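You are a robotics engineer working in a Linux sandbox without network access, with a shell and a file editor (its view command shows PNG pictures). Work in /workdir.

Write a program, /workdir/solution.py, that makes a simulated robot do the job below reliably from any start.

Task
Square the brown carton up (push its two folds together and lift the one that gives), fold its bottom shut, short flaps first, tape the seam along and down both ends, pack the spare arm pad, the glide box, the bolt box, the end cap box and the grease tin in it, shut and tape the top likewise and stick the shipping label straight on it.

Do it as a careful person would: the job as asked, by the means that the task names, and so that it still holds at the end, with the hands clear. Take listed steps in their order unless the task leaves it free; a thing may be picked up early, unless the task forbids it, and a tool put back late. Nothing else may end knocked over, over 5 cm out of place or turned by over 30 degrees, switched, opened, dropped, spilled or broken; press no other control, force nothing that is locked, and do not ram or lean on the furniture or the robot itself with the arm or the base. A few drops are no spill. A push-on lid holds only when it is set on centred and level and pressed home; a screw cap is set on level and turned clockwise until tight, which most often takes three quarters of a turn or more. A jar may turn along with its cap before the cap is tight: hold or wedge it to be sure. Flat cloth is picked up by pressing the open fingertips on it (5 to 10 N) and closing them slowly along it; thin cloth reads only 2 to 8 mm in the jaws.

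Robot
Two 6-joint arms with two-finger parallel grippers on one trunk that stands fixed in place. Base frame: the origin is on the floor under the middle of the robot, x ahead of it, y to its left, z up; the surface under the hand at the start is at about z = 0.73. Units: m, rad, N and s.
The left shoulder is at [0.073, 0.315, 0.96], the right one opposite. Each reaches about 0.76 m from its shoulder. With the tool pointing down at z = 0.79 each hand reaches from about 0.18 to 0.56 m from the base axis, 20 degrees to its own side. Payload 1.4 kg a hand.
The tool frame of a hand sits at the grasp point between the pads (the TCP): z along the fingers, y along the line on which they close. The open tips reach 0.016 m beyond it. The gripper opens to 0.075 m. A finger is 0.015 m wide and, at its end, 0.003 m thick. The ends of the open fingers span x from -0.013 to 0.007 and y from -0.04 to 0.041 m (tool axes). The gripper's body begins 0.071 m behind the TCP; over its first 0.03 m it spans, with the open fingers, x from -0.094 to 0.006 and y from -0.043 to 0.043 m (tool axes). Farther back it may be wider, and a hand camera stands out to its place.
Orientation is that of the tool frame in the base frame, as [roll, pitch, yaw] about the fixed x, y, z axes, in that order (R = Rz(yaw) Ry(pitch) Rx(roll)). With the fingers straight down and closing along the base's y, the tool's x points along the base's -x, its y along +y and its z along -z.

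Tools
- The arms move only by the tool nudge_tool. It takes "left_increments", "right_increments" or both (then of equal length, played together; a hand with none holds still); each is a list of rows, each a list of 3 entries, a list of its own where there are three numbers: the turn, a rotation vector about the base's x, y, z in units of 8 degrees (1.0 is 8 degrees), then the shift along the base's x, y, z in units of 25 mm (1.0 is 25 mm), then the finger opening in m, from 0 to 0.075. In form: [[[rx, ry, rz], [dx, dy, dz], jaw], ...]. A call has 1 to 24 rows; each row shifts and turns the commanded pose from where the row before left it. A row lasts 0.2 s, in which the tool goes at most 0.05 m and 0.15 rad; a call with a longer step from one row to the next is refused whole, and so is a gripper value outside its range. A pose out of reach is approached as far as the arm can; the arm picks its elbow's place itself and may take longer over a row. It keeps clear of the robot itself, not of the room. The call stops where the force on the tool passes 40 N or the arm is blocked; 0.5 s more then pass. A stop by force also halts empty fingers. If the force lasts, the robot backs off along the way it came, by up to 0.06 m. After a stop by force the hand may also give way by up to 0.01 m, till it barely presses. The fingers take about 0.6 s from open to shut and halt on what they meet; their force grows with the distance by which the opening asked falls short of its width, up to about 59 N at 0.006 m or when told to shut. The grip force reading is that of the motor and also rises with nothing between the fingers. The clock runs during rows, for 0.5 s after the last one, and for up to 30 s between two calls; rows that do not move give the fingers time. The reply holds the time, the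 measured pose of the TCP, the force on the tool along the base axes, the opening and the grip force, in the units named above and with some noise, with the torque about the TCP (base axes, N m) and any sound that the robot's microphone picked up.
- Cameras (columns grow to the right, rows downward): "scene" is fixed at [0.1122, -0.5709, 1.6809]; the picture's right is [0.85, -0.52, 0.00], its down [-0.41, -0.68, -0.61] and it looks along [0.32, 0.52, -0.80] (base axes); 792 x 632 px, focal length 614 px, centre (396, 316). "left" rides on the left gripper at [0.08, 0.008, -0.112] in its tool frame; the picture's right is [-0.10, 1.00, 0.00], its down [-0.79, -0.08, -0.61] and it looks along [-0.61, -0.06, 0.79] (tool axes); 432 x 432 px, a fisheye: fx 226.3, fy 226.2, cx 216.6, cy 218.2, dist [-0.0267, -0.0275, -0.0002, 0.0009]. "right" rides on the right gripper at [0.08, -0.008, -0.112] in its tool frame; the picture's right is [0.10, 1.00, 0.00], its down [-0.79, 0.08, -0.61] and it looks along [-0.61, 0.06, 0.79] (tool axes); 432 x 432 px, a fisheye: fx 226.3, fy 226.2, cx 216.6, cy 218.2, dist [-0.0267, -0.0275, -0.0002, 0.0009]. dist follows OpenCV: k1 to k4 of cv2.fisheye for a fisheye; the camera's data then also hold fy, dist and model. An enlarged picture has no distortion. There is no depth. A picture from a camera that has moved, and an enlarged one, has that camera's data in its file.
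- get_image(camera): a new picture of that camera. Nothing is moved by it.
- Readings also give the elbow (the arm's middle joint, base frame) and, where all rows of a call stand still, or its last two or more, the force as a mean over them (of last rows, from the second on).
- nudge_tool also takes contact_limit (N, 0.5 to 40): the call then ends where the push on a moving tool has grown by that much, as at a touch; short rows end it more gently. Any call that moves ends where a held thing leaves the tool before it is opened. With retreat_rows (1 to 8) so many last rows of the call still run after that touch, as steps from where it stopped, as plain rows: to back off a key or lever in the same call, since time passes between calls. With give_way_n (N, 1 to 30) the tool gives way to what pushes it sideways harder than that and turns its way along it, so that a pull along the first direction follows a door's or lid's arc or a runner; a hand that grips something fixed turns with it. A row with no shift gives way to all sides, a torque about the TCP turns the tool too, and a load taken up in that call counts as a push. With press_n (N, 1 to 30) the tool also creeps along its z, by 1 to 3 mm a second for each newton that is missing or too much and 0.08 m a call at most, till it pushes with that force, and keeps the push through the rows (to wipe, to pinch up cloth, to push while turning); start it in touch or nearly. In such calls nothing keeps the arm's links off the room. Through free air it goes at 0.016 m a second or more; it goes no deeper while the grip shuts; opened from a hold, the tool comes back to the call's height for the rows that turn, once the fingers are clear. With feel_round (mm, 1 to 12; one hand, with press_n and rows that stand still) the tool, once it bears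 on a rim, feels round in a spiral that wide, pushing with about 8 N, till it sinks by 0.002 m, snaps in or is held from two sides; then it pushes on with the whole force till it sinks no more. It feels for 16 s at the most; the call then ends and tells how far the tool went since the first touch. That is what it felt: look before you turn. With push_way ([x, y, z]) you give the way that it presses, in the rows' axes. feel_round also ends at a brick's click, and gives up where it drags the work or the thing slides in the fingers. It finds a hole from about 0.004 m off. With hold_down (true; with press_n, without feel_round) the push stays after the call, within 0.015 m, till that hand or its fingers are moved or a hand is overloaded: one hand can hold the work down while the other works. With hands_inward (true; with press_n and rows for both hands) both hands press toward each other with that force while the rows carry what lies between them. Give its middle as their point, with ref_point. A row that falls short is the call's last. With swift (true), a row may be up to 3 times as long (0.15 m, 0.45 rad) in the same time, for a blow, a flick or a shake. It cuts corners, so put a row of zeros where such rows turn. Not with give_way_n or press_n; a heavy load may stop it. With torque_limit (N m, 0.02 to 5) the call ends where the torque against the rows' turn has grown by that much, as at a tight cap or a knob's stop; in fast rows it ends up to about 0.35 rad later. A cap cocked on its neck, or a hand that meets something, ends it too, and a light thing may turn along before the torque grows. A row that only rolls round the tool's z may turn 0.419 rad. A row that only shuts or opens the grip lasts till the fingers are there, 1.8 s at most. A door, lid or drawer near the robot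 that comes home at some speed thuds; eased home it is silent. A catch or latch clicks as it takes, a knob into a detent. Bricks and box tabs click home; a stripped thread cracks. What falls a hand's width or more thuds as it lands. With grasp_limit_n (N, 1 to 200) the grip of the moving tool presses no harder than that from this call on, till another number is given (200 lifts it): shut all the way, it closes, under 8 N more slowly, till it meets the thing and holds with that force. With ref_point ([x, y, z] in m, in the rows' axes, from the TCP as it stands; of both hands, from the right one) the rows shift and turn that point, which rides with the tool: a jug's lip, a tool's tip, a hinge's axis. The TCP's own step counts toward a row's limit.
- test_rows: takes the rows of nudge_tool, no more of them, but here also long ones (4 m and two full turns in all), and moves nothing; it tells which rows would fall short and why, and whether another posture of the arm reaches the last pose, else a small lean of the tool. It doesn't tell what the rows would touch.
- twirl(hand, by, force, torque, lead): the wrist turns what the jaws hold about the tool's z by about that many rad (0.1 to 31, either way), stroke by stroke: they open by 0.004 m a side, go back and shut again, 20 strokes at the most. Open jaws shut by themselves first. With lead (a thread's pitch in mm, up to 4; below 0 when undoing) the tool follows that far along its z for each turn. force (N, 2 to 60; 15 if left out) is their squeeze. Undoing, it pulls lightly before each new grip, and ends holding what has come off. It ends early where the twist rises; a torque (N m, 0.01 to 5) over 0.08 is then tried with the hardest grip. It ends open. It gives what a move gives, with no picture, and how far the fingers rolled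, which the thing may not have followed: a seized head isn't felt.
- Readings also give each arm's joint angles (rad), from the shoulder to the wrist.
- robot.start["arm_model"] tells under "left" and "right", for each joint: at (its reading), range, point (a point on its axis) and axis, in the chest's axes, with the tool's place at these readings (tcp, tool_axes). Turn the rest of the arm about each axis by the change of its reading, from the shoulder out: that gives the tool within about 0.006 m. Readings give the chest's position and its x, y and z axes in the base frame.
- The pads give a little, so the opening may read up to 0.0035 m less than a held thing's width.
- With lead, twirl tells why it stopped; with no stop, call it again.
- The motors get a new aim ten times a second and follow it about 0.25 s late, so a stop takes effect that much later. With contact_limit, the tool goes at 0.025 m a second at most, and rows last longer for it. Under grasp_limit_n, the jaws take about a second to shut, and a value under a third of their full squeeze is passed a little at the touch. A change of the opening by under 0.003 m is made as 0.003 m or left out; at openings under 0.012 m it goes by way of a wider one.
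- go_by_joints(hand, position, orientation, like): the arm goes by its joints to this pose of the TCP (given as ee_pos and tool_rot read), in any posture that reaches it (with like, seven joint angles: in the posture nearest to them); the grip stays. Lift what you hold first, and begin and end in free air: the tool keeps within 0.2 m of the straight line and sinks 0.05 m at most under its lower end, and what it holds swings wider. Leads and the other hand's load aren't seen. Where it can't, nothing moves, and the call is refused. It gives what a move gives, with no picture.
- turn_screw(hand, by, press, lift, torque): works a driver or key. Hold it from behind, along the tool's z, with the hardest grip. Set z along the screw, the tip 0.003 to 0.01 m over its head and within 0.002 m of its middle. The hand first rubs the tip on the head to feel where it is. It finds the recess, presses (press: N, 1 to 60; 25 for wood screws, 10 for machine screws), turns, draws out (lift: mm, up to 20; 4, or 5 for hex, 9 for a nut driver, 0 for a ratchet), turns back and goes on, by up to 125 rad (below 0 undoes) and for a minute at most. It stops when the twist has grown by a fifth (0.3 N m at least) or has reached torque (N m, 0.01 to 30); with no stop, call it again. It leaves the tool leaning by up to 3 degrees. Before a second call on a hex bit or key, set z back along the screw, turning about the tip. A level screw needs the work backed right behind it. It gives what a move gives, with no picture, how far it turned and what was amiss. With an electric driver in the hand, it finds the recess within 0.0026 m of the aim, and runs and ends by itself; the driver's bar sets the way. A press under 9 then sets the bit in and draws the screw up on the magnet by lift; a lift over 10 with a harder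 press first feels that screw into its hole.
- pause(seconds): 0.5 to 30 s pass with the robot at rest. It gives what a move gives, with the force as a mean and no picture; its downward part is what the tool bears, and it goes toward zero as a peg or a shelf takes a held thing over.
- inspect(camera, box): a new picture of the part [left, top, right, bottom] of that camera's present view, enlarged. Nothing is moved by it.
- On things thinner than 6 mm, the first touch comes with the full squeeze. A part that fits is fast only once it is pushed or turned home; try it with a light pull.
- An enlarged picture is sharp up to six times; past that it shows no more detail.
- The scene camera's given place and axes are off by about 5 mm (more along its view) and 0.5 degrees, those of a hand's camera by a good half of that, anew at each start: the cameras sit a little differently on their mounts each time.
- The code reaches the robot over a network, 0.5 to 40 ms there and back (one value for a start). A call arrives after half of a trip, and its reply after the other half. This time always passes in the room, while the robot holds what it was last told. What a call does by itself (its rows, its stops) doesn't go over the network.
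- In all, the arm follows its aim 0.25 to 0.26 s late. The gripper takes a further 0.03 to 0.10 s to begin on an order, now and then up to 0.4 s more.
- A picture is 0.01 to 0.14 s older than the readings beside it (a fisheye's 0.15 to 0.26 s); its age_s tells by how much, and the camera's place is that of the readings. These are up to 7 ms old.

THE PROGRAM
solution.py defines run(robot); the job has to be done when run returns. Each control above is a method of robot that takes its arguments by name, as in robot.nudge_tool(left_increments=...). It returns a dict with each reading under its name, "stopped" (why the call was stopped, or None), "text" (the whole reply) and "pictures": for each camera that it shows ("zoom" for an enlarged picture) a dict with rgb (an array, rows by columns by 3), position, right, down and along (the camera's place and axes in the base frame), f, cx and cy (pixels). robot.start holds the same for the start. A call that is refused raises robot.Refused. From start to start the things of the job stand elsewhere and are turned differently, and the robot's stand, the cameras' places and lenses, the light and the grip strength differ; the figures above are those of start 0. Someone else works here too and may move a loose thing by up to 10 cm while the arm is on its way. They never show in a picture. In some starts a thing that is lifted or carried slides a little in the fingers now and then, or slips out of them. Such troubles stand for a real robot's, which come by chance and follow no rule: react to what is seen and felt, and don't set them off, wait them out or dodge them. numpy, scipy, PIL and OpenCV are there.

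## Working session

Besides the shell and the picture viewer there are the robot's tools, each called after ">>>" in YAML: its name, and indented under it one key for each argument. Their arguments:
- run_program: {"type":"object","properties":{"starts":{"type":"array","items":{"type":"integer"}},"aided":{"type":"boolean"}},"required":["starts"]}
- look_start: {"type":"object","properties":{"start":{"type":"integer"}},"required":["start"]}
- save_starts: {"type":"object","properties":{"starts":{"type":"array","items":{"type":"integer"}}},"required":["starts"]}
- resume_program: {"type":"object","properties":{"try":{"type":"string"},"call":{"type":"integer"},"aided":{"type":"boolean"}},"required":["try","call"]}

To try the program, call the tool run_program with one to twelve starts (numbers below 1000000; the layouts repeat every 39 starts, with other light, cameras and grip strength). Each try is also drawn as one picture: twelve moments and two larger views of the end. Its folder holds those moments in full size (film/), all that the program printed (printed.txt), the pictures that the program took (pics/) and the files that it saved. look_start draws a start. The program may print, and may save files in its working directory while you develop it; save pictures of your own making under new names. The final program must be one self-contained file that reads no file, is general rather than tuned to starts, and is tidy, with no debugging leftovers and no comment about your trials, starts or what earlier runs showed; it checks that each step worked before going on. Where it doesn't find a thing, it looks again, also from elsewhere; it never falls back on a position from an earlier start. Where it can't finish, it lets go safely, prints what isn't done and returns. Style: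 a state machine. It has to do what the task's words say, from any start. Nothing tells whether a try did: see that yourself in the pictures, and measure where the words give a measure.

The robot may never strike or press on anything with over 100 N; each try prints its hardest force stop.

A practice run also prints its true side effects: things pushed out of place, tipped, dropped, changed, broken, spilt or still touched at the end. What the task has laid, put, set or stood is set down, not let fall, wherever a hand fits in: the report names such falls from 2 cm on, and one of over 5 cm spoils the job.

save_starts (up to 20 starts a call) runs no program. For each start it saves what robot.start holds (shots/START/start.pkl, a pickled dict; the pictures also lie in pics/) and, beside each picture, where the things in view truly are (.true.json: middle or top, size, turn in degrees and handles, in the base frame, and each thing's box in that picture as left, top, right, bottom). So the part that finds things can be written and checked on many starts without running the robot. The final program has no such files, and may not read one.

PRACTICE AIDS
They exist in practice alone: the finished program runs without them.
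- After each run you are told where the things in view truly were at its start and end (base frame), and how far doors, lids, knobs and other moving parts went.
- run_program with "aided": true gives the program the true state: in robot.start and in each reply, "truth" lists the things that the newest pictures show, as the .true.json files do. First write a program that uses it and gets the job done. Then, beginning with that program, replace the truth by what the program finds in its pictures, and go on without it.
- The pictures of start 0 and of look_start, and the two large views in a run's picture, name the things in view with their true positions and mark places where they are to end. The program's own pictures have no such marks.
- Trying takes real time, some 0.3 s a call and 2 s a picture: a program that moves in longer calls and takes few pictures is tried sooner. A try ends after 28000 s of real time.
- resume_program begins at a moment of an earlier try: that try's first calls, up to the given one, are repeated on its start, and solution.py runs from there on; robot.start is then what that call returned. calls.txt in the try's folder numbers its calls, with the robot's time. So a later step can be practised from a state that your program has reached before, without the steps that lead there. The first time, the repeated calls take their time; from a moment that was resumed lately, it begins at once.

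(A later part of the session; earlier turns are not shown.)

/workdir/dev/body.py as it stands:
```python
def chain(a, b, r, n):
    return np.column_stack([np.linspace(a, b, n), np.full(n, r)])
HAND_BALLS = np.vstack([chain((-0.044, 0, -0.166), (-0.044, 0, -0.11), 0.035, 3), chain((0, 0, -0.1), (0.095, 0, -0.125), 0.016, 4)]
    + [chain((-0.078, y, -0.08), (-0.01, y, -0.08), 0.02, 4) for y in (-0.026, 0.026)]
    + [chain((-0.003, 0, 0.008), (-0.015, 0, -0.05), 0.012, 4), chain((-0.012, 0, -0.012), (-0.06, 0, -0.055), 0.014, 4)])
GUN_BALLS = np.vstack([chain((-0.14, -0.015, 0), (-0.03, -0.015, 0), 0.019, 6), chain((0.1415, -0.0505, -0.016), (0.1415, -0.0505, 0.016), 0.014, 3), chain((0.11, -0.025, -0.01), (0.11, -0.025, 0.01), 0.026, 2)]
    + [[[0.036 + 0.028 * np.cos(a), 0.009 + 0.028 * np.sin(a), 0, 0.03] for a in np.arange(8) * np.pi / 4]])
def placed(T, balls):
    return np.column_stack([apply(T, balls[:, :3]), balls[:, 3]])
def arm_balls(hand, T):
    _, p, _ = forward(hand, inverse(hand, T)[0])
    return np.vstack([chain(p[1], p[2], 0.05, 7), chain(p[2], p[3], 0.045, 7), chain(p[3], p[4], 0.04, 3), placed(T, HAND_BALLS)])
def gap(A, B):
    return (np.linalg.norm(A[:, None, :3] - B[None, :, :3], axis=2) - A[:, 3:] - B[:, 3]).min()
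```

```bash
cd /workdir; cat src/arms.py src/body.py
```

```text
# ---------------------------------------------------------------- moving

STIFFNESS = vec(80, 80, 80, 9.6, 9.6, 9.6)
FRICTION = vec(0.006, 0.021, 0.0165, 0.017, 0.02, 0.014)
# The bar that the arms stand on, the table, the back of the table where the leaflet stands, and the robot's mast.
FIXED = [box(shift(-0.09, 0, 0.845), (0.47, 1.0, 0.13), GREY), box(shift(0.75, 0, TABLE - 0.05), (1.0, 3.0, 0.1), GREY),
         box(shift(0.85, 0, TABLE + 0.12), (0.26, 0.5, 0.24), GREY), disc(shift(0, 0, 1.2), 0.1, 0.8, GREY)]
ROOM, ELBOW_BENT = 0.025, vec(0, 0, 0.36, 0, 0, 0)


class Trouble(Exception):
    """A step didn't go as it should."""


def find_way(start, end, allowed):
    """A short row of postures from start to end over allowed ones, found by growing a tree from each; or none."""
    def free(a, b):
        return all(map(allowed, np.linspace(b, a, int(np.abs(b - a).max() / 0.06) + 2)[:-1]))

    def nearest(tree, angles):
        return min(tree, key=lambda way: np.abs(way[-1] - angles).sum())

    if free(start, end):
        return [start, end]
    chance, trees = np.random.default_rng(0), ([[start]], [[end]])
    for k in range(1500):
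        aim = np.clip(start + chance.random() * (end - start) + chance.normal(0, 0.6, 6), JOINT_LOW + ELBOW_BENT + 0.1, JOINT_HIGH - 0.1)
        way = nearest(trees[k % 2], aim)
        angles = way[-1] + (aim - way[-1]) * min(1, chance.uniform(0.05, 0.35) / np.abs(aim - way[-1]).max())
        if free(way[-1], angles):
            trees[k % 2].append(way + [angles])
            back = nearest(trees[1 - k % 2], angles)
            if free(angles, back[-1]):
                break
    else:
        return []
    way = (way + [angles] + back[::-1])[::-1 if k % 2 else 1]
    for _ in range(40):
        i, j = np.sort(chance.choice(len(way) - 1, 2, replace=False))
        a, b = (way[n] + chance.random() * (way[n + 1] - way[n]) for n in (i, j))
        if free(a, b):
            way = way[:i + 1] + [a, b] + way[j + 1:]
    short = way[:1]
    while len(way) > 1:
        way = way[max(n for n in range(1, len(way)) if n == 1 or free(way[0], way[n])):]
        short.append(way[0])
    return short


def stretched(poses, count):
    """So many poses along a row of them, after the first."""
    marks = np.linspace(0, len(poses) - 1.000001, count + 1)[1:]
    return [blend(poses[int(mark)], poses[int(mark) + 1], mark % 1) for mark in marks]


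class Arm:
    """One arm: how its readings stray from the truth, what it was last told, and what it bears."""

    def __init__(self, hand, reply):
        self.hand, self.side = hand, SIDE[hand]
        self.stray, self.friction = np.zeros(9), np.array([FRICTION, FRICTION])
        self.jaw, self.held, self.point, self.lost = 0.075, None, TIP * Z, False
        self.start_over(reply)

    def start_over(self, reply):
        self.told = read_pose(reply, self.hand)
        self.goal = self.true_pose(inverse(self.hand, self.told)[0], self.stray)
        self.lead, self.push = np.zeros(6), np.zeros(3)

    def lag(self):
        """How far friction keeps each joint behind its aim, after the way it went last."""
        return self.lead * np.where(self.lead > 0, *self.friction)

    def true_pose(self, angles, stray):
        """Where the tool is when the joints read these angles; stray holds six joint offsets and a shift."""
        return shift(stray[6:]) @ forward(self.hand, angles + stray[:6])[0]

    def set_stray(self, stray):
        self.goal, self.stray = self.true_pose(self.angles(self.goal)[0], stray), stray

    def angles(self, pose):
        """The joint readings at which the tool truly has this pose, and their margin to the joints' ends."""
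        true, margin = inverse(self.hand, shift(-self.stray[6:]) @ pose)
        angles = true - self.stray[:6]
        return angles, min(margin, (angles - JOINT_LOW).min(), (JOINT_HIGH - angles).min())

    def margin(self, pose):
        return self.angles(pose)[1]

    def ease(self, pose):
        """How well a pose is within reach: by its margin to the joints' ends and by the room beside the robot's bar."""
        angles, margin = self.angles(pose)
        return min(margin, 4 * clearance(arm_balls(self.hand, angles, 0.03)[UPPER_BALLS:], FIXED[:1]))

    def easiest(self, make, options, margin=0.1):
        """The first option for which make gives poses well within reach, or else the one nearest to that."""
        margins = []
        for option in options:
            margins.append(min(map(self.ease, np.reshape(make(option), (-1, 4, 4)))))
            if margins[-1] >= margin:
                break
        return options[int(np.argmax(margins))]

    def eased(self, make, options=range(0, 60, 2), margin=0.1):
        """The pose that make gives for the easiest option."""
        return make(self.easiest(make, options, margin))

    def above(self, pose, height):
        return self.leant(raised(pose, height), 0.1, 50)

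    def leant(self, pose, margin, most):
        """A pose leaning toward the shoulder about the working point, by as few degrees as give that margin."""
        if self.margin(pose) >= margin:
            return pose
        point = apply(pose, self.point)
        axis = unit(np.cross(point - SHOULDER[self.hand], Z))
        return self.eased(lambda lean: turn(lean * DEG * axis, point) @ pose, np.arange(0, most, 1), margin)

    def balls(self, angles, jaw, loaded=True):
        balls = arm_balls(self.hand, angles + self.stray[:6], jaw) + np.r_[self.stray[6:], 0]
        if self.held and loaded:
            balls = np.vstack([balls, moved(self.true_pose(angles, self.stray) @ self.held.pose, self.held.balls)])
        return balls

    def sag(self, angles, push):
        """How far the soft joints give under a push and under the weight of what is held."""
        pose, points, axes = forward(self.hand, angles + self.stray[:6])
        torque = np.cross(axes, apply(pose, self.point) - points) @ push
        if self.held:
            torque += np.cross(axes, (pose @ self.held.pose)[:3, 3] - points) @ Z * self.held.weight
        return torque / STIFFNESS

    def route(self, goal, jaw, obstacles, other_arm=None):
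        """Poses, a row apart, that take the arm to a goal with room to spare; none if no way is found."""
        def gaps(angles):
            balls = self.balls(angles, max(jaw, self.jaw))
            return vec(clearance(balls[UPPER_BALLS:], obstacles + FIXED), ball_gap(balls[:UPPER_BALLS], balls[ARM_BALLS:]),
                       1 if other_arm is None else ball_gap(balls, other_arm))

        def roomy(angles):
            need = np.min([gap + 0.04 * np.abs(angles - end).max() for end, gap in zip(ends, end_gaps)], 0)
            return (gaps(angles) > np.minimum(need, ROOM) - 0.004).all()

        ends = [self.angles(pose)[0] for pose in (self.goal, goal)]
        end_gaps = [gaps(end) for end in ends]
        way, poses = find_way(*ends, roomy), []
        for a, b in zip(way, way[1:]):
            fine = [self.true_pose(angles, self.stray) for angles in np.linspace(a, b, 9)]
            count = max(pieces_between(p, q, 0.04 / 8, 0.135 / 8) for p, q in zip(fine, fine[1:]))
            poses += [self.true_pose(angles, self.stray) for angles in np.linspace(a, b, count + 1)[1:]]
        return poses


class Arms:
    """Moves both arms in true coordinates, making up for their stray, friction and softness."""

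    def __init__(self, robot):
        self.robot, self.reply = robot, robot.start
        self.arm = {hand: Arm(hand, robot.start) for hand in HANDS}
        self.heard = []

    def __getitem__(self, hand):
        return self.arm[hand]

    def call(self, name, **arguments):
        try:
            self.reply = getattr(self.robot, name)(**arguments)
        except self.robot.Refused as refusal:
            raise Trouble(f'{name} was refused: {refusal}') from refusal
        self.heard.append(str(self.reply.get('heard') or ''))

    def read(self, hand):
        return inverse(hand, read_pose(self.reply, hand))[0]

    def pose(self, hand):
        return self[hand].true_pose(self.read(hand), self[hand].stray)

    def tip(self, hand):
        return apply(self.pose(hand), self[hand].point)

    def opening(self, hand):
        return self.reply[hand + '_opening']

    def force(self, hand):
        """The push of a hand at rest, reckoned from how far its joints lag their aim."""
        arm, angles = self[hand], self.read(hand)
        lag = inverse(hand, arm.told)[0] - angles - arm.lag() - arm.sag(angles, np.zeros(3))
        give = np.column_stack([arm.sag(angles, way) - arm.sag(angles, 0 * way) for way in np.eye(3)])
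        return np.linalg.lstsq(give / FRICTION[:, None], lag / FRICTION, rcond=None)[0]

    def play(self, paths, jaws=None, pushes=None, rest=2, **options):
        """Takes each hand through its poses, a row each; jaws and pushes are one value, or a list of one for each."""
        count = max(map(len, paths.values()))
        aims = {hand: self.aims(self[hand], path, (jaws or {}).get(hand), (pushes or {}).get(hand), count, rest)
                for hand, path in paths.items()}
        rows = {hand: [] for hand in paths}
        for k in range(count + rest):
            pieces = max(pieces_between(self[hand].told, aims[hand][k][0], 0.049, 0.148) for hand in paths)
            for hand in paths:
                arm, (aim, jaw) = self[hand], aims[hand][k]
                spin = rotvec(aim[:3, :3] @ arm.told[:3, :3].T) / (8 * DEG * pieces)
                rows[hand] += [[spin.tolist(), ((aim - arm.told)[:3, 3] / (0.025 * pieces)).tolist(), jaw]] * pieces
                arm.told, arm.jaw = aim, jaw
        total = len(rows[hand])
        for part in np.array_split(np.arange(total), -(-total // 24)):
            self.call('nudge_tool', **{hand + '_increments': [rows[hand][k] for k in part] for hand in rows}, **options)
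            shortfalls = [float(length) for length in re.findall(r'short by ([\d.]+) m', self.reply['text'])]
            for hand in paths:
                self[hand].lost |= bool(self.reply['stopped'] or shortfalls)
            if self.reply['stopped'] or max(shortfalls, default=0) > 0.006:
                for hand in paths:
                    self[hand].start_over(self.reply)
                raise Trouble(self.reply['stopped'] or 'a hand fell short of its place')

    @staticmethod
    def aims(arm, path, jaw, push, count, rest):
        """What the arm must be told, row by row, so that it follows a path with a push."""
        jaws = np.atleast_1d(arm.jaw if jaw is None else jaw)
        pushes = np.atleast_2d(arm.push if push is None else push)
        if len(pushes) == 1:
            pushes = np.linspace(arm.push, pushes[0], min(count, 4) + 1)[1:]
        last, aims = arm.angles(arm.goal)[0], []
        for k in range(count + rest):
            arm.goal, arm.push = path[min(k, len(path) - 1)], pushes[min(k, len(pushes) - 1)]
            arm.goal = arm.leant(arm.goal, 0.03, 12)
            angles = arm.angles(arm.goal)[0]
            arm.lead, last = np.clip(arm.lead + (angles - last) / 0.004, -1, 1), angles
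            aim = angles + arm.lag() + arm.sag(angles, arm.push)
            aim = np.clip(aim, JOINT_LOW + ELBOW_BENT + 0.004, JOINT_HIGH - 0.004)
            aims.append((forward(arm.hand, aim)[0], float(jaws[min(k, len(jaws) - 1)])))
        return aims

    def move(self, goals, step=0.03, **rest):
        """Takes each hand straight to a pose, or through a list of them, keeping pace with the other hand."""
        ways = {hand: [self[hand].goal] + (goal if isinstance(goal, list) else [goal]) for hand, goal in goals.items()}
        paths = {hand: [] for hand in ways}
        for k in range(1, max(map(len, ways.values()))):
            legs = {hand: (way[min(k - 1, len(way) - 1)], way[min(k, len(way) - 1)]) for hand, way in ways.items()}
            count = max(pieces_between(a, b, step, 0.12) for a, b in legs.values())
            for hand, (a, b) in legs.items():
                paths[hand] += [blend(a, b, (i + 1) / count) for i in range(count)]
        self.play(paths, **rest)

    def stay(self, rows=1, jaws=None, pushes=None, **options):
        """Changes the jaws or the pushes where the hands stand."""
        self.play({hand: [self[hand].goal] * rows for hand in {**(jaws or {}), **(pushes or {})}}, jaws, pushes, **options)

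    def ease_off(self, *hands):
        """Takes the pushes off, and lets the hands stay where they have got to."""
        self.play({hand: [self.pose(hand)] * 2 for hand in hands}, pushes={hand: 0 * Z for hand in hands}, rest=0)

    def wait(self, seconds):
        self.call('pause', seconds=seconds)

    def settle(self, *hands):
        """Takes out what friction has left of the way, in free air."""
        for _ in range(2):
            paths = {}
            for hand in hands:
                arm = self[hand]
                error = arm.angles(arm.goal)[0] - self.read(hand)
                off = np.abs(error) > 0.005
                if off.any():
                    learnt = off * error * np.array([arm.lead == 1, arm.lead == -1]) * arm.lead
                    arm.friction = np.clip(arm.friction + learnt, -0.01, 0.05)
                    arm.lead = np.where(off, np.sign(error), arm.lead)
                    paths[hand] = [arm.goal]
            if paths:
                self.play(paths)

    def anchor(self, hand):
        """Makes the arm's command known again after a stop, by naming the present pose outright."""
        arm, reply = self[hand], self.reply
        self.call('go_by_joints', hand=hand, position=reply[hand + '_ee_pos'], orientation=reply[hand + '_tool_rot'],
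                  like=reply[hand + '_joint angles'])
        arm.start_over(reply)
        arm.lost = False

    def travel(self, goals, obstacles, jaws=None):
        """Takes the hands through free air to poses, round whatever is in the way: together if they can, else in turn."""
        jaws = {hand: (jaws or {}).get(hand, self[hand].jaw) for hand in HANDS}
        if any(self[hand].margin(goal) < -0.05 for hand, goal in goals.items()):
            raise Trouble("a hand can't reach its place")

        def balls(hand, pose):
            return self[hand].balls(self[hand].angles(pose)[0], max(jaws[hand], self[hand].jaw))

        ends = {hand: (self[hand].goal, goals.get(hand, self[hand].goal)) for hand in HANDS}
        ways = {hand: self[hand].route(ends[hand][1], jaws[hand], obstacles) for hand in HANDS}
        if all(ways.values()):
            count = max(map(len, ways.values()))
            ways = {hand: stretched([self[hand].goal] + way, count) for hand, way in ways.items()}
            need = min(ROOM, *(ball_gap(*map(balls, HANDS, pair)) for pair in zip(*ends.values()))) - 0.004
            if all(ball_gap(*map(balls, HANDS, pair)) > need for pair in zip(*ways.values())):
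                return self.follow({hand: ways[hand] for hand in goals}, jaws)
        for one, other in (HANDS, HANDS[::-1]):
            ways = {one: self[one].route(ends[one][1], jaws[one], obstacles, balls(other, ends[other][0])),
                    other: self[other].route(ends[other][1], jaws[other], obstacles, balls(one, ends[one][1]))}
            if all(ways.values()):
                for hand in [hand for hand in ways if hand in goals]:
                    self.follow({hand: ways[hand]}, jaws)
                return None
        raise Trouble('no free way for the arms')

    def follow(self, ways, jaws):
        """Plays ways through free air; there an arm that was stopped earlier learns its command anew."""
        for hand in ways:
            self[hand].friction = (self[hand].friction + FRICTION) / 2
        self.play(ways, jaws)
        for hand, way in ways.items():
            if self[hand].lost:
                self.anchor(hand)
                self.move({hand: way[-1]})


# ---------------------------------------------------------------- the robot's own shape

# Cuts through a finger: height along the tool's z, its far edge along x, its thickness.
FINGER = np.array([[0.016, -0.008, 0.003], [0.0, -0.014, 0.008], [-0.02, -0.034, 0.014], [-0.04, -0.056, 0.022],
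                   [-0.055, -0.09, 0.028], [-0.07, -0.094, 0.028]])
FINGER_EDGE = 0.006
UPPER_BALLS, ARM_BALLS = 6, 16


def chain(a, b, radius, count):
    """Balls (x, y, z, radius) in a row."""
    return np.column_stack([np.linspace(a, b, count), np.full(count, radius)])


def cover(part):
    """Balls that cover a longish part."""
    reach = (part.half[0] - 0.6 * part.half[1]) * X
    return moved(part.pose, chain(-reach, reach, 1.1 * part.half[1], 2 + int(part.half[0] / part.half[1])))


def moved(pose, balls):
    return np.column_stack([apply(pose, balls[:, :3]), balls[:, 3]])


PALM = np.vstack([chain((-0.044, 0, -0.166), (-0.044, 0, -0.11), 0.035, 3),
                  chain((0, 0, -0.1), (0.07, 0, -0.118), 0.012, 4), [[0.092, 0, -0.124, 0.022]]]
                 + [chain((-0.078, y, -0.08), (-0.01, y, -0.08), 0.02, 4) for y in (-0.026, 0.026)])
FINGER_BALLS = np.vstack([chain((-0.002, 0, 0.008), (-0.01, 0, -0.05), 0.01, 5),
                          chain((-0.014, 0, -0.014), (-0.06, 0, -0.055), 0.012, 4)])


def ball_gap(some, others):
    return (np.linalg.norm(some[:, None, :3] - others[:, :3], axis=2) - some[:, 3:] - others[:, 3]).min()


def arm_balls(hand, q, jaw):
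    """Balls that cover an arm from its shoulder to its fingertips."""
    T, p, _ = forward(hand, q)
    fingers = [FINGER_BALLS + [0, side * (jaw / 2 + 0.002), 0, 0] for side in (-1, 1)]
    return np.vstack([chain(p[1], p[2], 0.05, 6), chain(p[2], p[3], 0.045, 7), chain(p[3], p[4], 0.04, 3),
                      moved(T, np.vstack([PALM] + fingers))])


def hand_hulls(jaw, margin):
    """Convex pieces of a hand in the tool's frame, grown by a margin."""
    def cut(z, xs, ys):
        return [(x, y, z) for x in xs for y in ys]

    hulls = [cut(-0.056, (-0.09, 0.008), (-0.052, 0, 0.052)) + cut(-0.1, (-0.09, 0.008), (-0.052, 0, 0.052)),
             cut(-0.09, (-0.07, -0.015), (-0.033, 0.033)) + cut(-0.17, (-0.07, -0.015), (-0.033, 0.033))]
    for side in (-1, 1):
        cuts = [cut(z + margin, (far - margin, FINGER_EDGE + margin),
                    side * (jaw / 2 + vec(-margin, thick + margin))) for z, far, thick in FINGER]
        hulls += [a + b for a, b in zip(cuts, cuts[1:])]
    return [np.array(hull) for hull in hulls]
```

```bash
cd /workdir; cat src/geometry.py src/shapes.py src/poses.py
```

```text
import re
from collections import Counter, namedtuple

import numpy as np
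import cv2
from scipy.spatial.transform import Rotation

HANDS = ('left', 'right')
SIDE = {'left': 1, 'right': -1}
X, Y, Z = np.eye(3)
DEG = np.pi / 180
SHOULDER = {'left': np.array([0.06, 0.3, 0.96]), 'right': np.array([0.06, -0.3, 0.96])}
SHOULDER_OUT, UPPER_ARM, FOREARM, FOREARM_BEND = 0.02, 0.264, 0.2522, 0.2402
WRIST_LINK, HAND_LENGTH, FINGER_OFFSET, TIP = 0.074, 0.1662, 0.044, 0.016
JOINT_LOW = np.array([-2.5, -1.536, 0.035, -1.536, -1.536, -2.059])
JOINT_HIGH = np.array([2.5, 2.059, 3.054, 1.536, 1.536, 2.059])


def vec(*a):
    return np.array(a, float)


def unit(v):
    return np.asarray(v, float) / np.linalg.norm(v)


def rot(v):
    return cv2.Rodrigues(np.asarray(v, float))[0]


def rotvec(R):
    return Rotation.from_matrix(R).as_rotvec()


def frame(R, p):
    T = np.eye(4)
    T[:3, :3], T[:3, 3] = R, p
    return T


def shift(*v):
    return frame(np.eye(3), vec(*v).ravel())


def turn(v, about=(0, 0, 0)):
    R = rot(v)
    return frame(R, np.asarray(about) - R @ about)


def inv(T):
    return frame(T[:3, :3].T, -T[:3, :3].T @ T[:3, 3])


def apply(T, P):
    return np.asarray(P, float) @ T[:3, :3].T + T[:3, 3]


def tool(p, z, x):
    """Tool frame at p with the fingers along z and the camera side toward x."""
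    z = unit(z)
    x = unit(x - np.dot(x, z) * z)
    return frame(np.column_stack([x, np.cross(z, x), z]), p)


def blend(A, B, s):
    return frame(rot(s * rotvec(B[:3, :3] @ A[:3, :3].T)) @ A[:3, :3], A[:3, 3] + s * (B[:3, 3] - A[:3, 3]))


def forward(hand, q):
    """Tool frame, and a point and an axis for each joint."""
    e, n = vec(np.cos(q[0]), np.sin(q[0]), 0), vec(-np.sin(q[0]), np.cos(q[0]), 0)
    way = lambda a: np.sin(a) * e + np.cos(a) * Z
    shoulder = SHOULDER[hand] + SHOULDER_OUT * e
    elbow = shoulder + UPPER_ARM * way(q[1])
    wrist = elbow + FOREARM * way(q[1] + q[2] - FOREARM_BEND)
    d, m = way(q[1] + q[2] + q[3]), way(q[1] + q[2] + q[3] + np.pi / 2)
    knuckle = wrist + WRIST_LINK * d
    z = np.cos(q[4]) * d + np.sin(q[4]) * n
    y = np.cos(q[4]) * n - np.sin(q[4]) * d
    x, y = np.cos(q[5]) * m + np.sin(q[5]) * y, np.cos(q[5]) * y - np.sin(q[5]) * m
    T = frame(np.column_stack([x, y, z]), knuckle + HAND_LENGTH * z + FINGER_OFFSET * x)
    return T, np.array([SHOULDER[hand], shoulder, elbow, wrist, knuckle, knuckle]), np.array([Z, n, n, n, -m, z])


def inverse(hand, T):
    """Joint angles for a tool frame, and their margin to the nearest limit (below 0: out of reach)."""
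    x, z = T[:3, 0], T[:3, 2]
    k = T[:3, 3] - HAND_LENGTH * z - FINGER_OFFSET * x - SHOULDER[hand]
    pan = np.arctan2(k[1], k[0])
    e, n = vec(np.cos(pan), np.sin(pan), 0), vec(-np.sin(pan), np.cos(pan), 0)
    side = np.arcsin(np.clip(z @ n, -1, 1))
    pitch = (np.arctan2(z @ e, z[2]) + 1.0) % (2 * np.pi) - 1.0
    d, m = np.sin(pitch) * e + np.cos(pitch) * Z, np.cos(pitch) * e - np.sin(pitch) * Z
    roll = np.arctan2(x @ (np.cos(side) * n - np.sin(side) * d), x @ m)
    r, h = k @ e - SHOULDER_OUT - WRIST_LINK * np.sin(pitch), k[2] - WRIST_LINK * np.cos(pitch)
    c = (r * r + h * h - UPPER_ARM ** 2 - FOREARM ** 2) / (2 * UPPER_ARM * FOREARM)
    bend = np.arccos(np.clip(c, -1, 1))
    lift = np.arctan2(r, h) - np.arctan2(FOREARM * np.sin(bend), UPPER_ARM + FOREARM * np.cos(bend))
    q = vec(pan, lift, bend + FOREARM_BEND, pitch - lift - bend - FOREARM_BEND, side, roll)
    return q, min((q - JOINT_LOW).min(), (JOINT_HIGH - q).min(), 2.5 * (0.985 - c))


def read_pose(reply, hand):
    return frame(Rotation.from_euler('xyz', reply[hand + '_tool_rot']).as_matrix(), reply[hand + '_ee_pos'])


def pieces_between(A, B, length, angle):
    """In how many pieces the way between two poses must be cut to keep each within a length and an angle."""
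    longest = max(np.linalg.norm((B - A)[:3, 3]) / length, np.linalg.norm(rotvec(B[:3, :3] @ A[:3, :3].T)) / angle)
    return max(1, int(np.ceil(longest - 1e-6)))


def poke(p, z, x=-X):
    """Tool frame with the fingertips at p."""
    return tool(np.asarray(p) - TIP * unit(z), z, x)


def raised(pose, height):
    return shift(0, 0, height) @ pose


# ---------------------------------------------------------------- the things, as boxes and discs

TABLE, BOARD = 0.73, 0.012
LENGTH, WIDTH, CARD, FLAP, SLOT = 0.24, 0.17, 0.004, 0.086, 0.007
CREASES = (0.051, 0.047)
ROLLER, ROLLER_RADIUS = vec(0.1415, -0.0505, 0.002), 0.012
GREY, BROWN, WOOD, AMBER, RED, BLUE, GREEN, BLACK, WHITE = range(9)
LYING, ON_FLAPS, ON_BOTTOM = range(3)

Part = namedtuple('Part', 'pose half colour disc')


def box(pose, size, colour):
    return Part(pose, np.asarray(size, float) / 2, colour, False)


def disc(pose, diameter, height, colour):
    return Part(pose, vec(diameter, diameter, height) / 2, colour, True)


def placed(pose, parts):
    return [part._replace(pose=pose @ part.pose) for part in parts]


def level(x, y, yaw, z=TABLE):
    return frame(rot(yaw * Z), (x, y, z))


def heading(pose):
    return np.arctan2(pose[1, 0], pose[0, 0])


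def slid(pose, x):
    """A pose shifted by x[:2] on the table and turned by x[2] about its own upright."""
    return shift(x[0], x[1], 0) @ turn(x[2] * Z, pose[:3, 3]) @ pose


# Each thing's frame lies under it, on what it stands on; the gun's lies in its middle, with x toward its nose.
SHAPES = {
    'order board': [box(shift(0, 0, BOARD / 2), (0.34, 0.2, BOARD), WOOD)],
    'packing board': [box(shift(0, 0, BOARD / 2), (0.34, 0.28, BOARD), WOOD)],
    'spare arm pad': [box(shift(0, 0, 0.012), (0.158, 0.047, 0.023), BLACK)],
    'glide box': [box(shift(0, 0, 0.019), (0.075, 0.05, 0.038), BLUE)],
    'bolt box': [box(shift(0, 0, 0.015), (0.06, 0.04, 0.03), RED)],
    'end cap box': [box(shift(0, 0, 0.017), (0.055, 0.04, 0.034), AMBER)],
    'grease tin': [disc(shift(0, 0, 0.015), 0.052, 0.03, GREEN)],
    'feeder': [box(shift(0, 0, 0.037), (0.106, 0.119, 0.074), BLACK)],
    'label': [box(np.eye(4), (0.114, 0.076, 0.001), WHITE)],
    'gun': [disc(shift(0.036, 0.0095, 0.002), 0.107, 0.047, AMBER), disc(shift(0.036, 0.0095, 0.006), 0.072, 0.04, RED),
            box(shift(-0.089, -0.016, 0.001), (0.125, 0.02, 0.027), RED), disc(shift(ROLLER), 0.024, 0.047, AMBER),
            disc(shift(ROLLER + 0.001 * Z), 0.022, 0.05, BLACK),
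            box(shift(0.1137, 0.0007, 0.002) @ turn(-49.6 * DEG * Z), (0.114, 0.001, 0.047), AMBER)],
}
GUN_HEIGHT, LABEL_ON_FEEDER = 0.029, shift(-0.031, 0, 0.075)


def wall_frames(opening):
    """The frames of the front, left, back and right wall: x along the tube, y along the wall, z inward.

    They are given from the tube's middle, with y toward the left wall and z toward the back wall."""
    rise = WIDTH * vec(0, -np.cos(opening), np.sin(opening))
    corners = np.array([-LENGTH * Y - rise, LENGTH * Y - rise, LENGTH * Y + rise, -LENGTH * Y + rise]) / 2
    frames = []
    for a, b in zip(corners, np.roll(corners, -1, 0)):
        along = unit(b - a)
        inward = vec(0, -along[2], along[1])
        frames.append(frame(np.column_stack([X, along, inward]), (a + b) / 2 - inward * CARD / 2))
    return frames


class Carton(namedtuple('Carton', 'place stance opening flaps')):
    """The carton. Its place lies on the table, under the front wall when it lies and else under its middle, with y
    along the long walls. The flaps' angles are those of the end that faces the robot or faces up."""

    def middle(self):
        if self.stance == LYING:
            return self.place @ shift(0, 0, CARD / 2) @ inv(wall_frames(self.opening)[0])
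        height = CREASES[0] + (FLAP if self.stance == ON_FLAPS else CARD)
        return self.place @ shift(0, 0, height) @ turn(np.pi / 2 * Y)

    def centre(self):
        """The standing carton's middle, with z up."""
        return raised(self.place, self.middle()[2, 3] - TABLE)

    def parts(self):
        parts, far_end = [], np.pi / 2 if self.stance == ON_BOTTOM else 0.0
        for i, wall in enumerate(wall_frames(self.opening)):
            span, crease = (LENGTH, WIDTH)[i % 2], CREASES[i % 2]
            parts.append(box(wall, (2 * crease, span, CARD), BROWN))
            for end, angle in ((-1, self.flaps[i]), (1, far_end)):
                hinge = wall @ shift(end * crease, 0, CARD / 2) @ turn(-end * angle * Y)
                parts.append(box(hinge @ shift(end * FLAP / 2, 0, -CARD / 2), (FLAP, span - SLOT, CARD), BROWN))
        return placed(self.middle(), parts)


def clearance(balls, parts):
    """The least gap between any of the balls and any of the parts."""
    if not parts:
        return 1.0
    poses, half = np.array([part.pose for part in parts]), np.array([part.half for part in parts])
    local = np.einsum('pji,pbj->pbi', poses[:, :3, :3], balls[:, :3] - poses[:, None, :3, 3])
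    beyond = np.abs(local) - half[:, None]
    discs = np.array([part.disc for part in parts])
    beyond[discs, :, 0] = np.hypot(local[discs, :, 0], local[discs, :, 1]) - half[discs, :1]
    beyond[discs, :, 1] = -1
    return (np.linalg.norm(np.maximum(beyond, 0), axis=2) + np.minimum(beyond.max(2), 0) - balls[:, 3]).min()


# ---------------------------------------------------------------- where the hands go

LEFT_FOLD, RIGHT_FOLD = LENGTH / 2, -LENGTH / 2 - WIDTH
LID, END, CRADLE_JAW, PINCH_DEPTH = CREASES[0] + CARD, LENGTH / 2 + CARD, 0.06, 0.018
PINCHED = CREASES[1] + FLAP - PINCH_DEPTH
CARRYING_GRIP = tool((-0.075, -0.015, -0.004), (np.tan(10 * DEG), 0, -1), -X)
TAPING_GRIP = tool((-0.075, -0.015, -0.004), (np.tan(12 * DEG), 0, -1), X)
GUN_BALLS = np.vstack([chain((-0.14, -0.015, 0), (-0.03, -0.015, 0), 0.019, 6),
                       chain(ROLLER - 0.016 * Z, ROLLER + 0.016 * Z, 0.014, 3), [[0.11, -0.025, 0, 0.028]],
                       [(0.036 + 0.03 * np.cos(a), 0.0095 + 0.03 * np.sin(a), 0, 0.028) for a in np.arange(8) * np.pi / 4]])
# Views for matching arms and cameras: the fingertips from the carton's middle, forward lean, inward tilt, roll.
SURVEY = (((-0.03, 0.17, 0.045), 10, 30, 0), ((0.0, 0.13, 0.12), 20, 40, 85), ((0.0, 0.26, 0.16), 10, -15, -70),
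          ((-0.06, 0.14, 0.17), 55, 10, 20), ((-0.02, 0.33, 0.15), 10, 0, 10))


def slanted(hand, place, point, lean, tilt, camera=-X):
    """Fingertips at a point of a place, pointing down, ahead by lean and toward the other hand by tilt (degrees)."""
    return place @ poke(point, (np.tan(lean * DEG), -SIDE[hand] * np.tan(tilt * DEG), -1), camera)


def park(hand):
    return slanted(hand, np.eye(4), (0.335, SIDE[hand] * 0.42, 0.985), 14, 6)


def survey_pose(hand, middle, view, more):
    (x, y, z), lean, tilt, roll = view
    pose = slanted(hand, level(np.clip(middle[0], 0.42, 0.44), middle[1], 0), (x, SIDE[hand] * y, z), lean + more, tilt)
    return pose @ turn(SIDE[hand] * roll * DEG * Z)


def right_fold(opening):
    """How far the right fold goes left and up as the lying carton opens (degrees)."""
    a = opening * DEG
    return WIDTH * vec(0, np.cos(FLAT) - np.cos(a), np.sin(a) - np.sin(FLAT)) - CARD * np.sin(a) * Y


def cradle(place, opening, lean, out=0.0):
    """The right hand's open jaws over the lying carton's upper right corner."""
    tilt = np.interp(opening, (40, 93, 111), (25, 32, 6))
    sin, cos = np.sin(tilt * DEG), np.cos(tilt * DEG)
    sunk = np.interp(opening, (60, 90, 93, 111), (CRADLE_JAW * sin * sin / cos, 0, 0, -0.009))
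    corner = vec(0, RIGHT_FOLD, 0.014) + right_fold(opening)
    return slanted('right', place, corner + (0, CRADLE_JAW / 2 * cos + sunk - out, -CRADLE_JAW / 2 * sin), lean, tilt)


def pinch(hand, middle, opening, slope, depth=PINCH_DEPTH):
    """Jaws round the edge of a short flap of the open tube, sloping down to the front wall by so many degrees."""
    wall = middle @ wall_frames(opening)[2 - SIDE[hand]]
    way = vec(np.cos(slope * DEG), -SIDE[hand] * np.sin(slope * DEG), 0)
    return wall @ poke((depth - CREASES[1] - FLAP, 0, 0), way, -SIDE[hand] * Y)


def tipped(start, end, angle, lift):
    """The tube's middle on its way from lying at start to standing at end, as it turns over its far flaps' edges."""
    first, a = apply(start, -PINCHED * X), angle * DEG
    spot = [np.interp(angle, (0, 50, 90), way) for way in zip(first, (0.375, end[1, 3]), end[:2, 3])]
    yaw = np.interp(angle, (0, 50, 90), (heading(start), 0, heading(end)))
    z = TABLE + (PINCHED + CREASES[0] + FLAP) * np.sin(a) + (WIDTH / 2 + CARD) * np.cos(a) + lift
    return level(spot[0], spot[1], yaw, z) @ turn(a * Y) @ shift(PINCHED * X)


def on_flap(angle, reach, half, crease, off):
    """How far from the standing carton's middle, and how high over it, fingertips are that touch a flap."""
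    sin, cos = np.sin(angle * DEG), np.cos(angle * DEG)
    return half - reach * sin + off * cos, crease + reach * cos + off * sin


def on_short_flap(hand, centre, angle, lean, reach=None, off=0.007):
    y, z = on_flap(angle, reach or np.interp(angle, (0, 60, 140), (0.068, 0.062, 0.054)), LENGTH / 2, CREASES[1], off)
    return slanted(hand, centre, (-0.015, SIDE[hand] * y, z), lean, np.interp(angle, (90, 140), (25, 5)))


def on_long_flap(hand, centre, angle, reach, lean, off=0.007):
    """The left hand works the back flap and the right hand the front one."""
    x, z = on_flap(angle, reach, WIDTH / 2, CREASES[0], off)
    if hand == 'left':
        return slanted(hand, centre, (x, 0.06, z), lean, 45, Y)
    return slanted(hand, centre, (-x, 0.06, z), 35 + lean / 2, 30)


def on_both_flaps(centre, angle):
    """The left hand's pose and opening for holding both long flaps down."""
    x, z = on_flap(angle, 0.064, WIDTH / 2, CREASES[0], 0.007)
    return slanted('left', centre, (0, 0.06, z), 0, 45, Y), min(0.075, 2 * x - 0.003)


def brace(centre, height):
    """The left fingertips on the shut carton, beside the gun's way."""
    return slanted('left', centre, (0.06, 0.08, LID + height), -35, 55, Y)


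def rolling(centre, y, z, pitch):
    """The gun with its roller at a point over the seam, trailing its nose, which points down by so many degrees."""
    return centre @ shift(0, y, z) @ turn(-np.pi / 2 * Z) @ turn(pitch * DEG * Y) @ turn(np.pi / 2 * X) @ shift(-ROLLER)


def on_long_wall(hand, place, height, swing, out=0.0):
    """Shut fingertips against the middle of a long wall of the standing carton, swung along it by so many degrees."""
    side, sin, cos = SIDE[hand], np.sin(50 * DEG), np.cos(50 * DEG)
    way = vec(-side * cos, -side * sin * np.sin(swing * DEG), -sin * np.cos(swing * DEG))
    pose = place @ poke((side * (WIDTH / 2 + 0.009 + out), 0, height), way, -place[0, :3])
    return pose @ turn(dict(left=20, right=60)[hand] * DEG * Z)


def label_grip(slope, yaw):
    """Jaws round the near end of the label, sloping down and turned to the left by so many degrees."""
    return shift(-0.039 * X) @ turn(yaw * DEG * Z) @ poke(0 * X, (1, 0, -np.tan(slope * DEG)), -Y)
```

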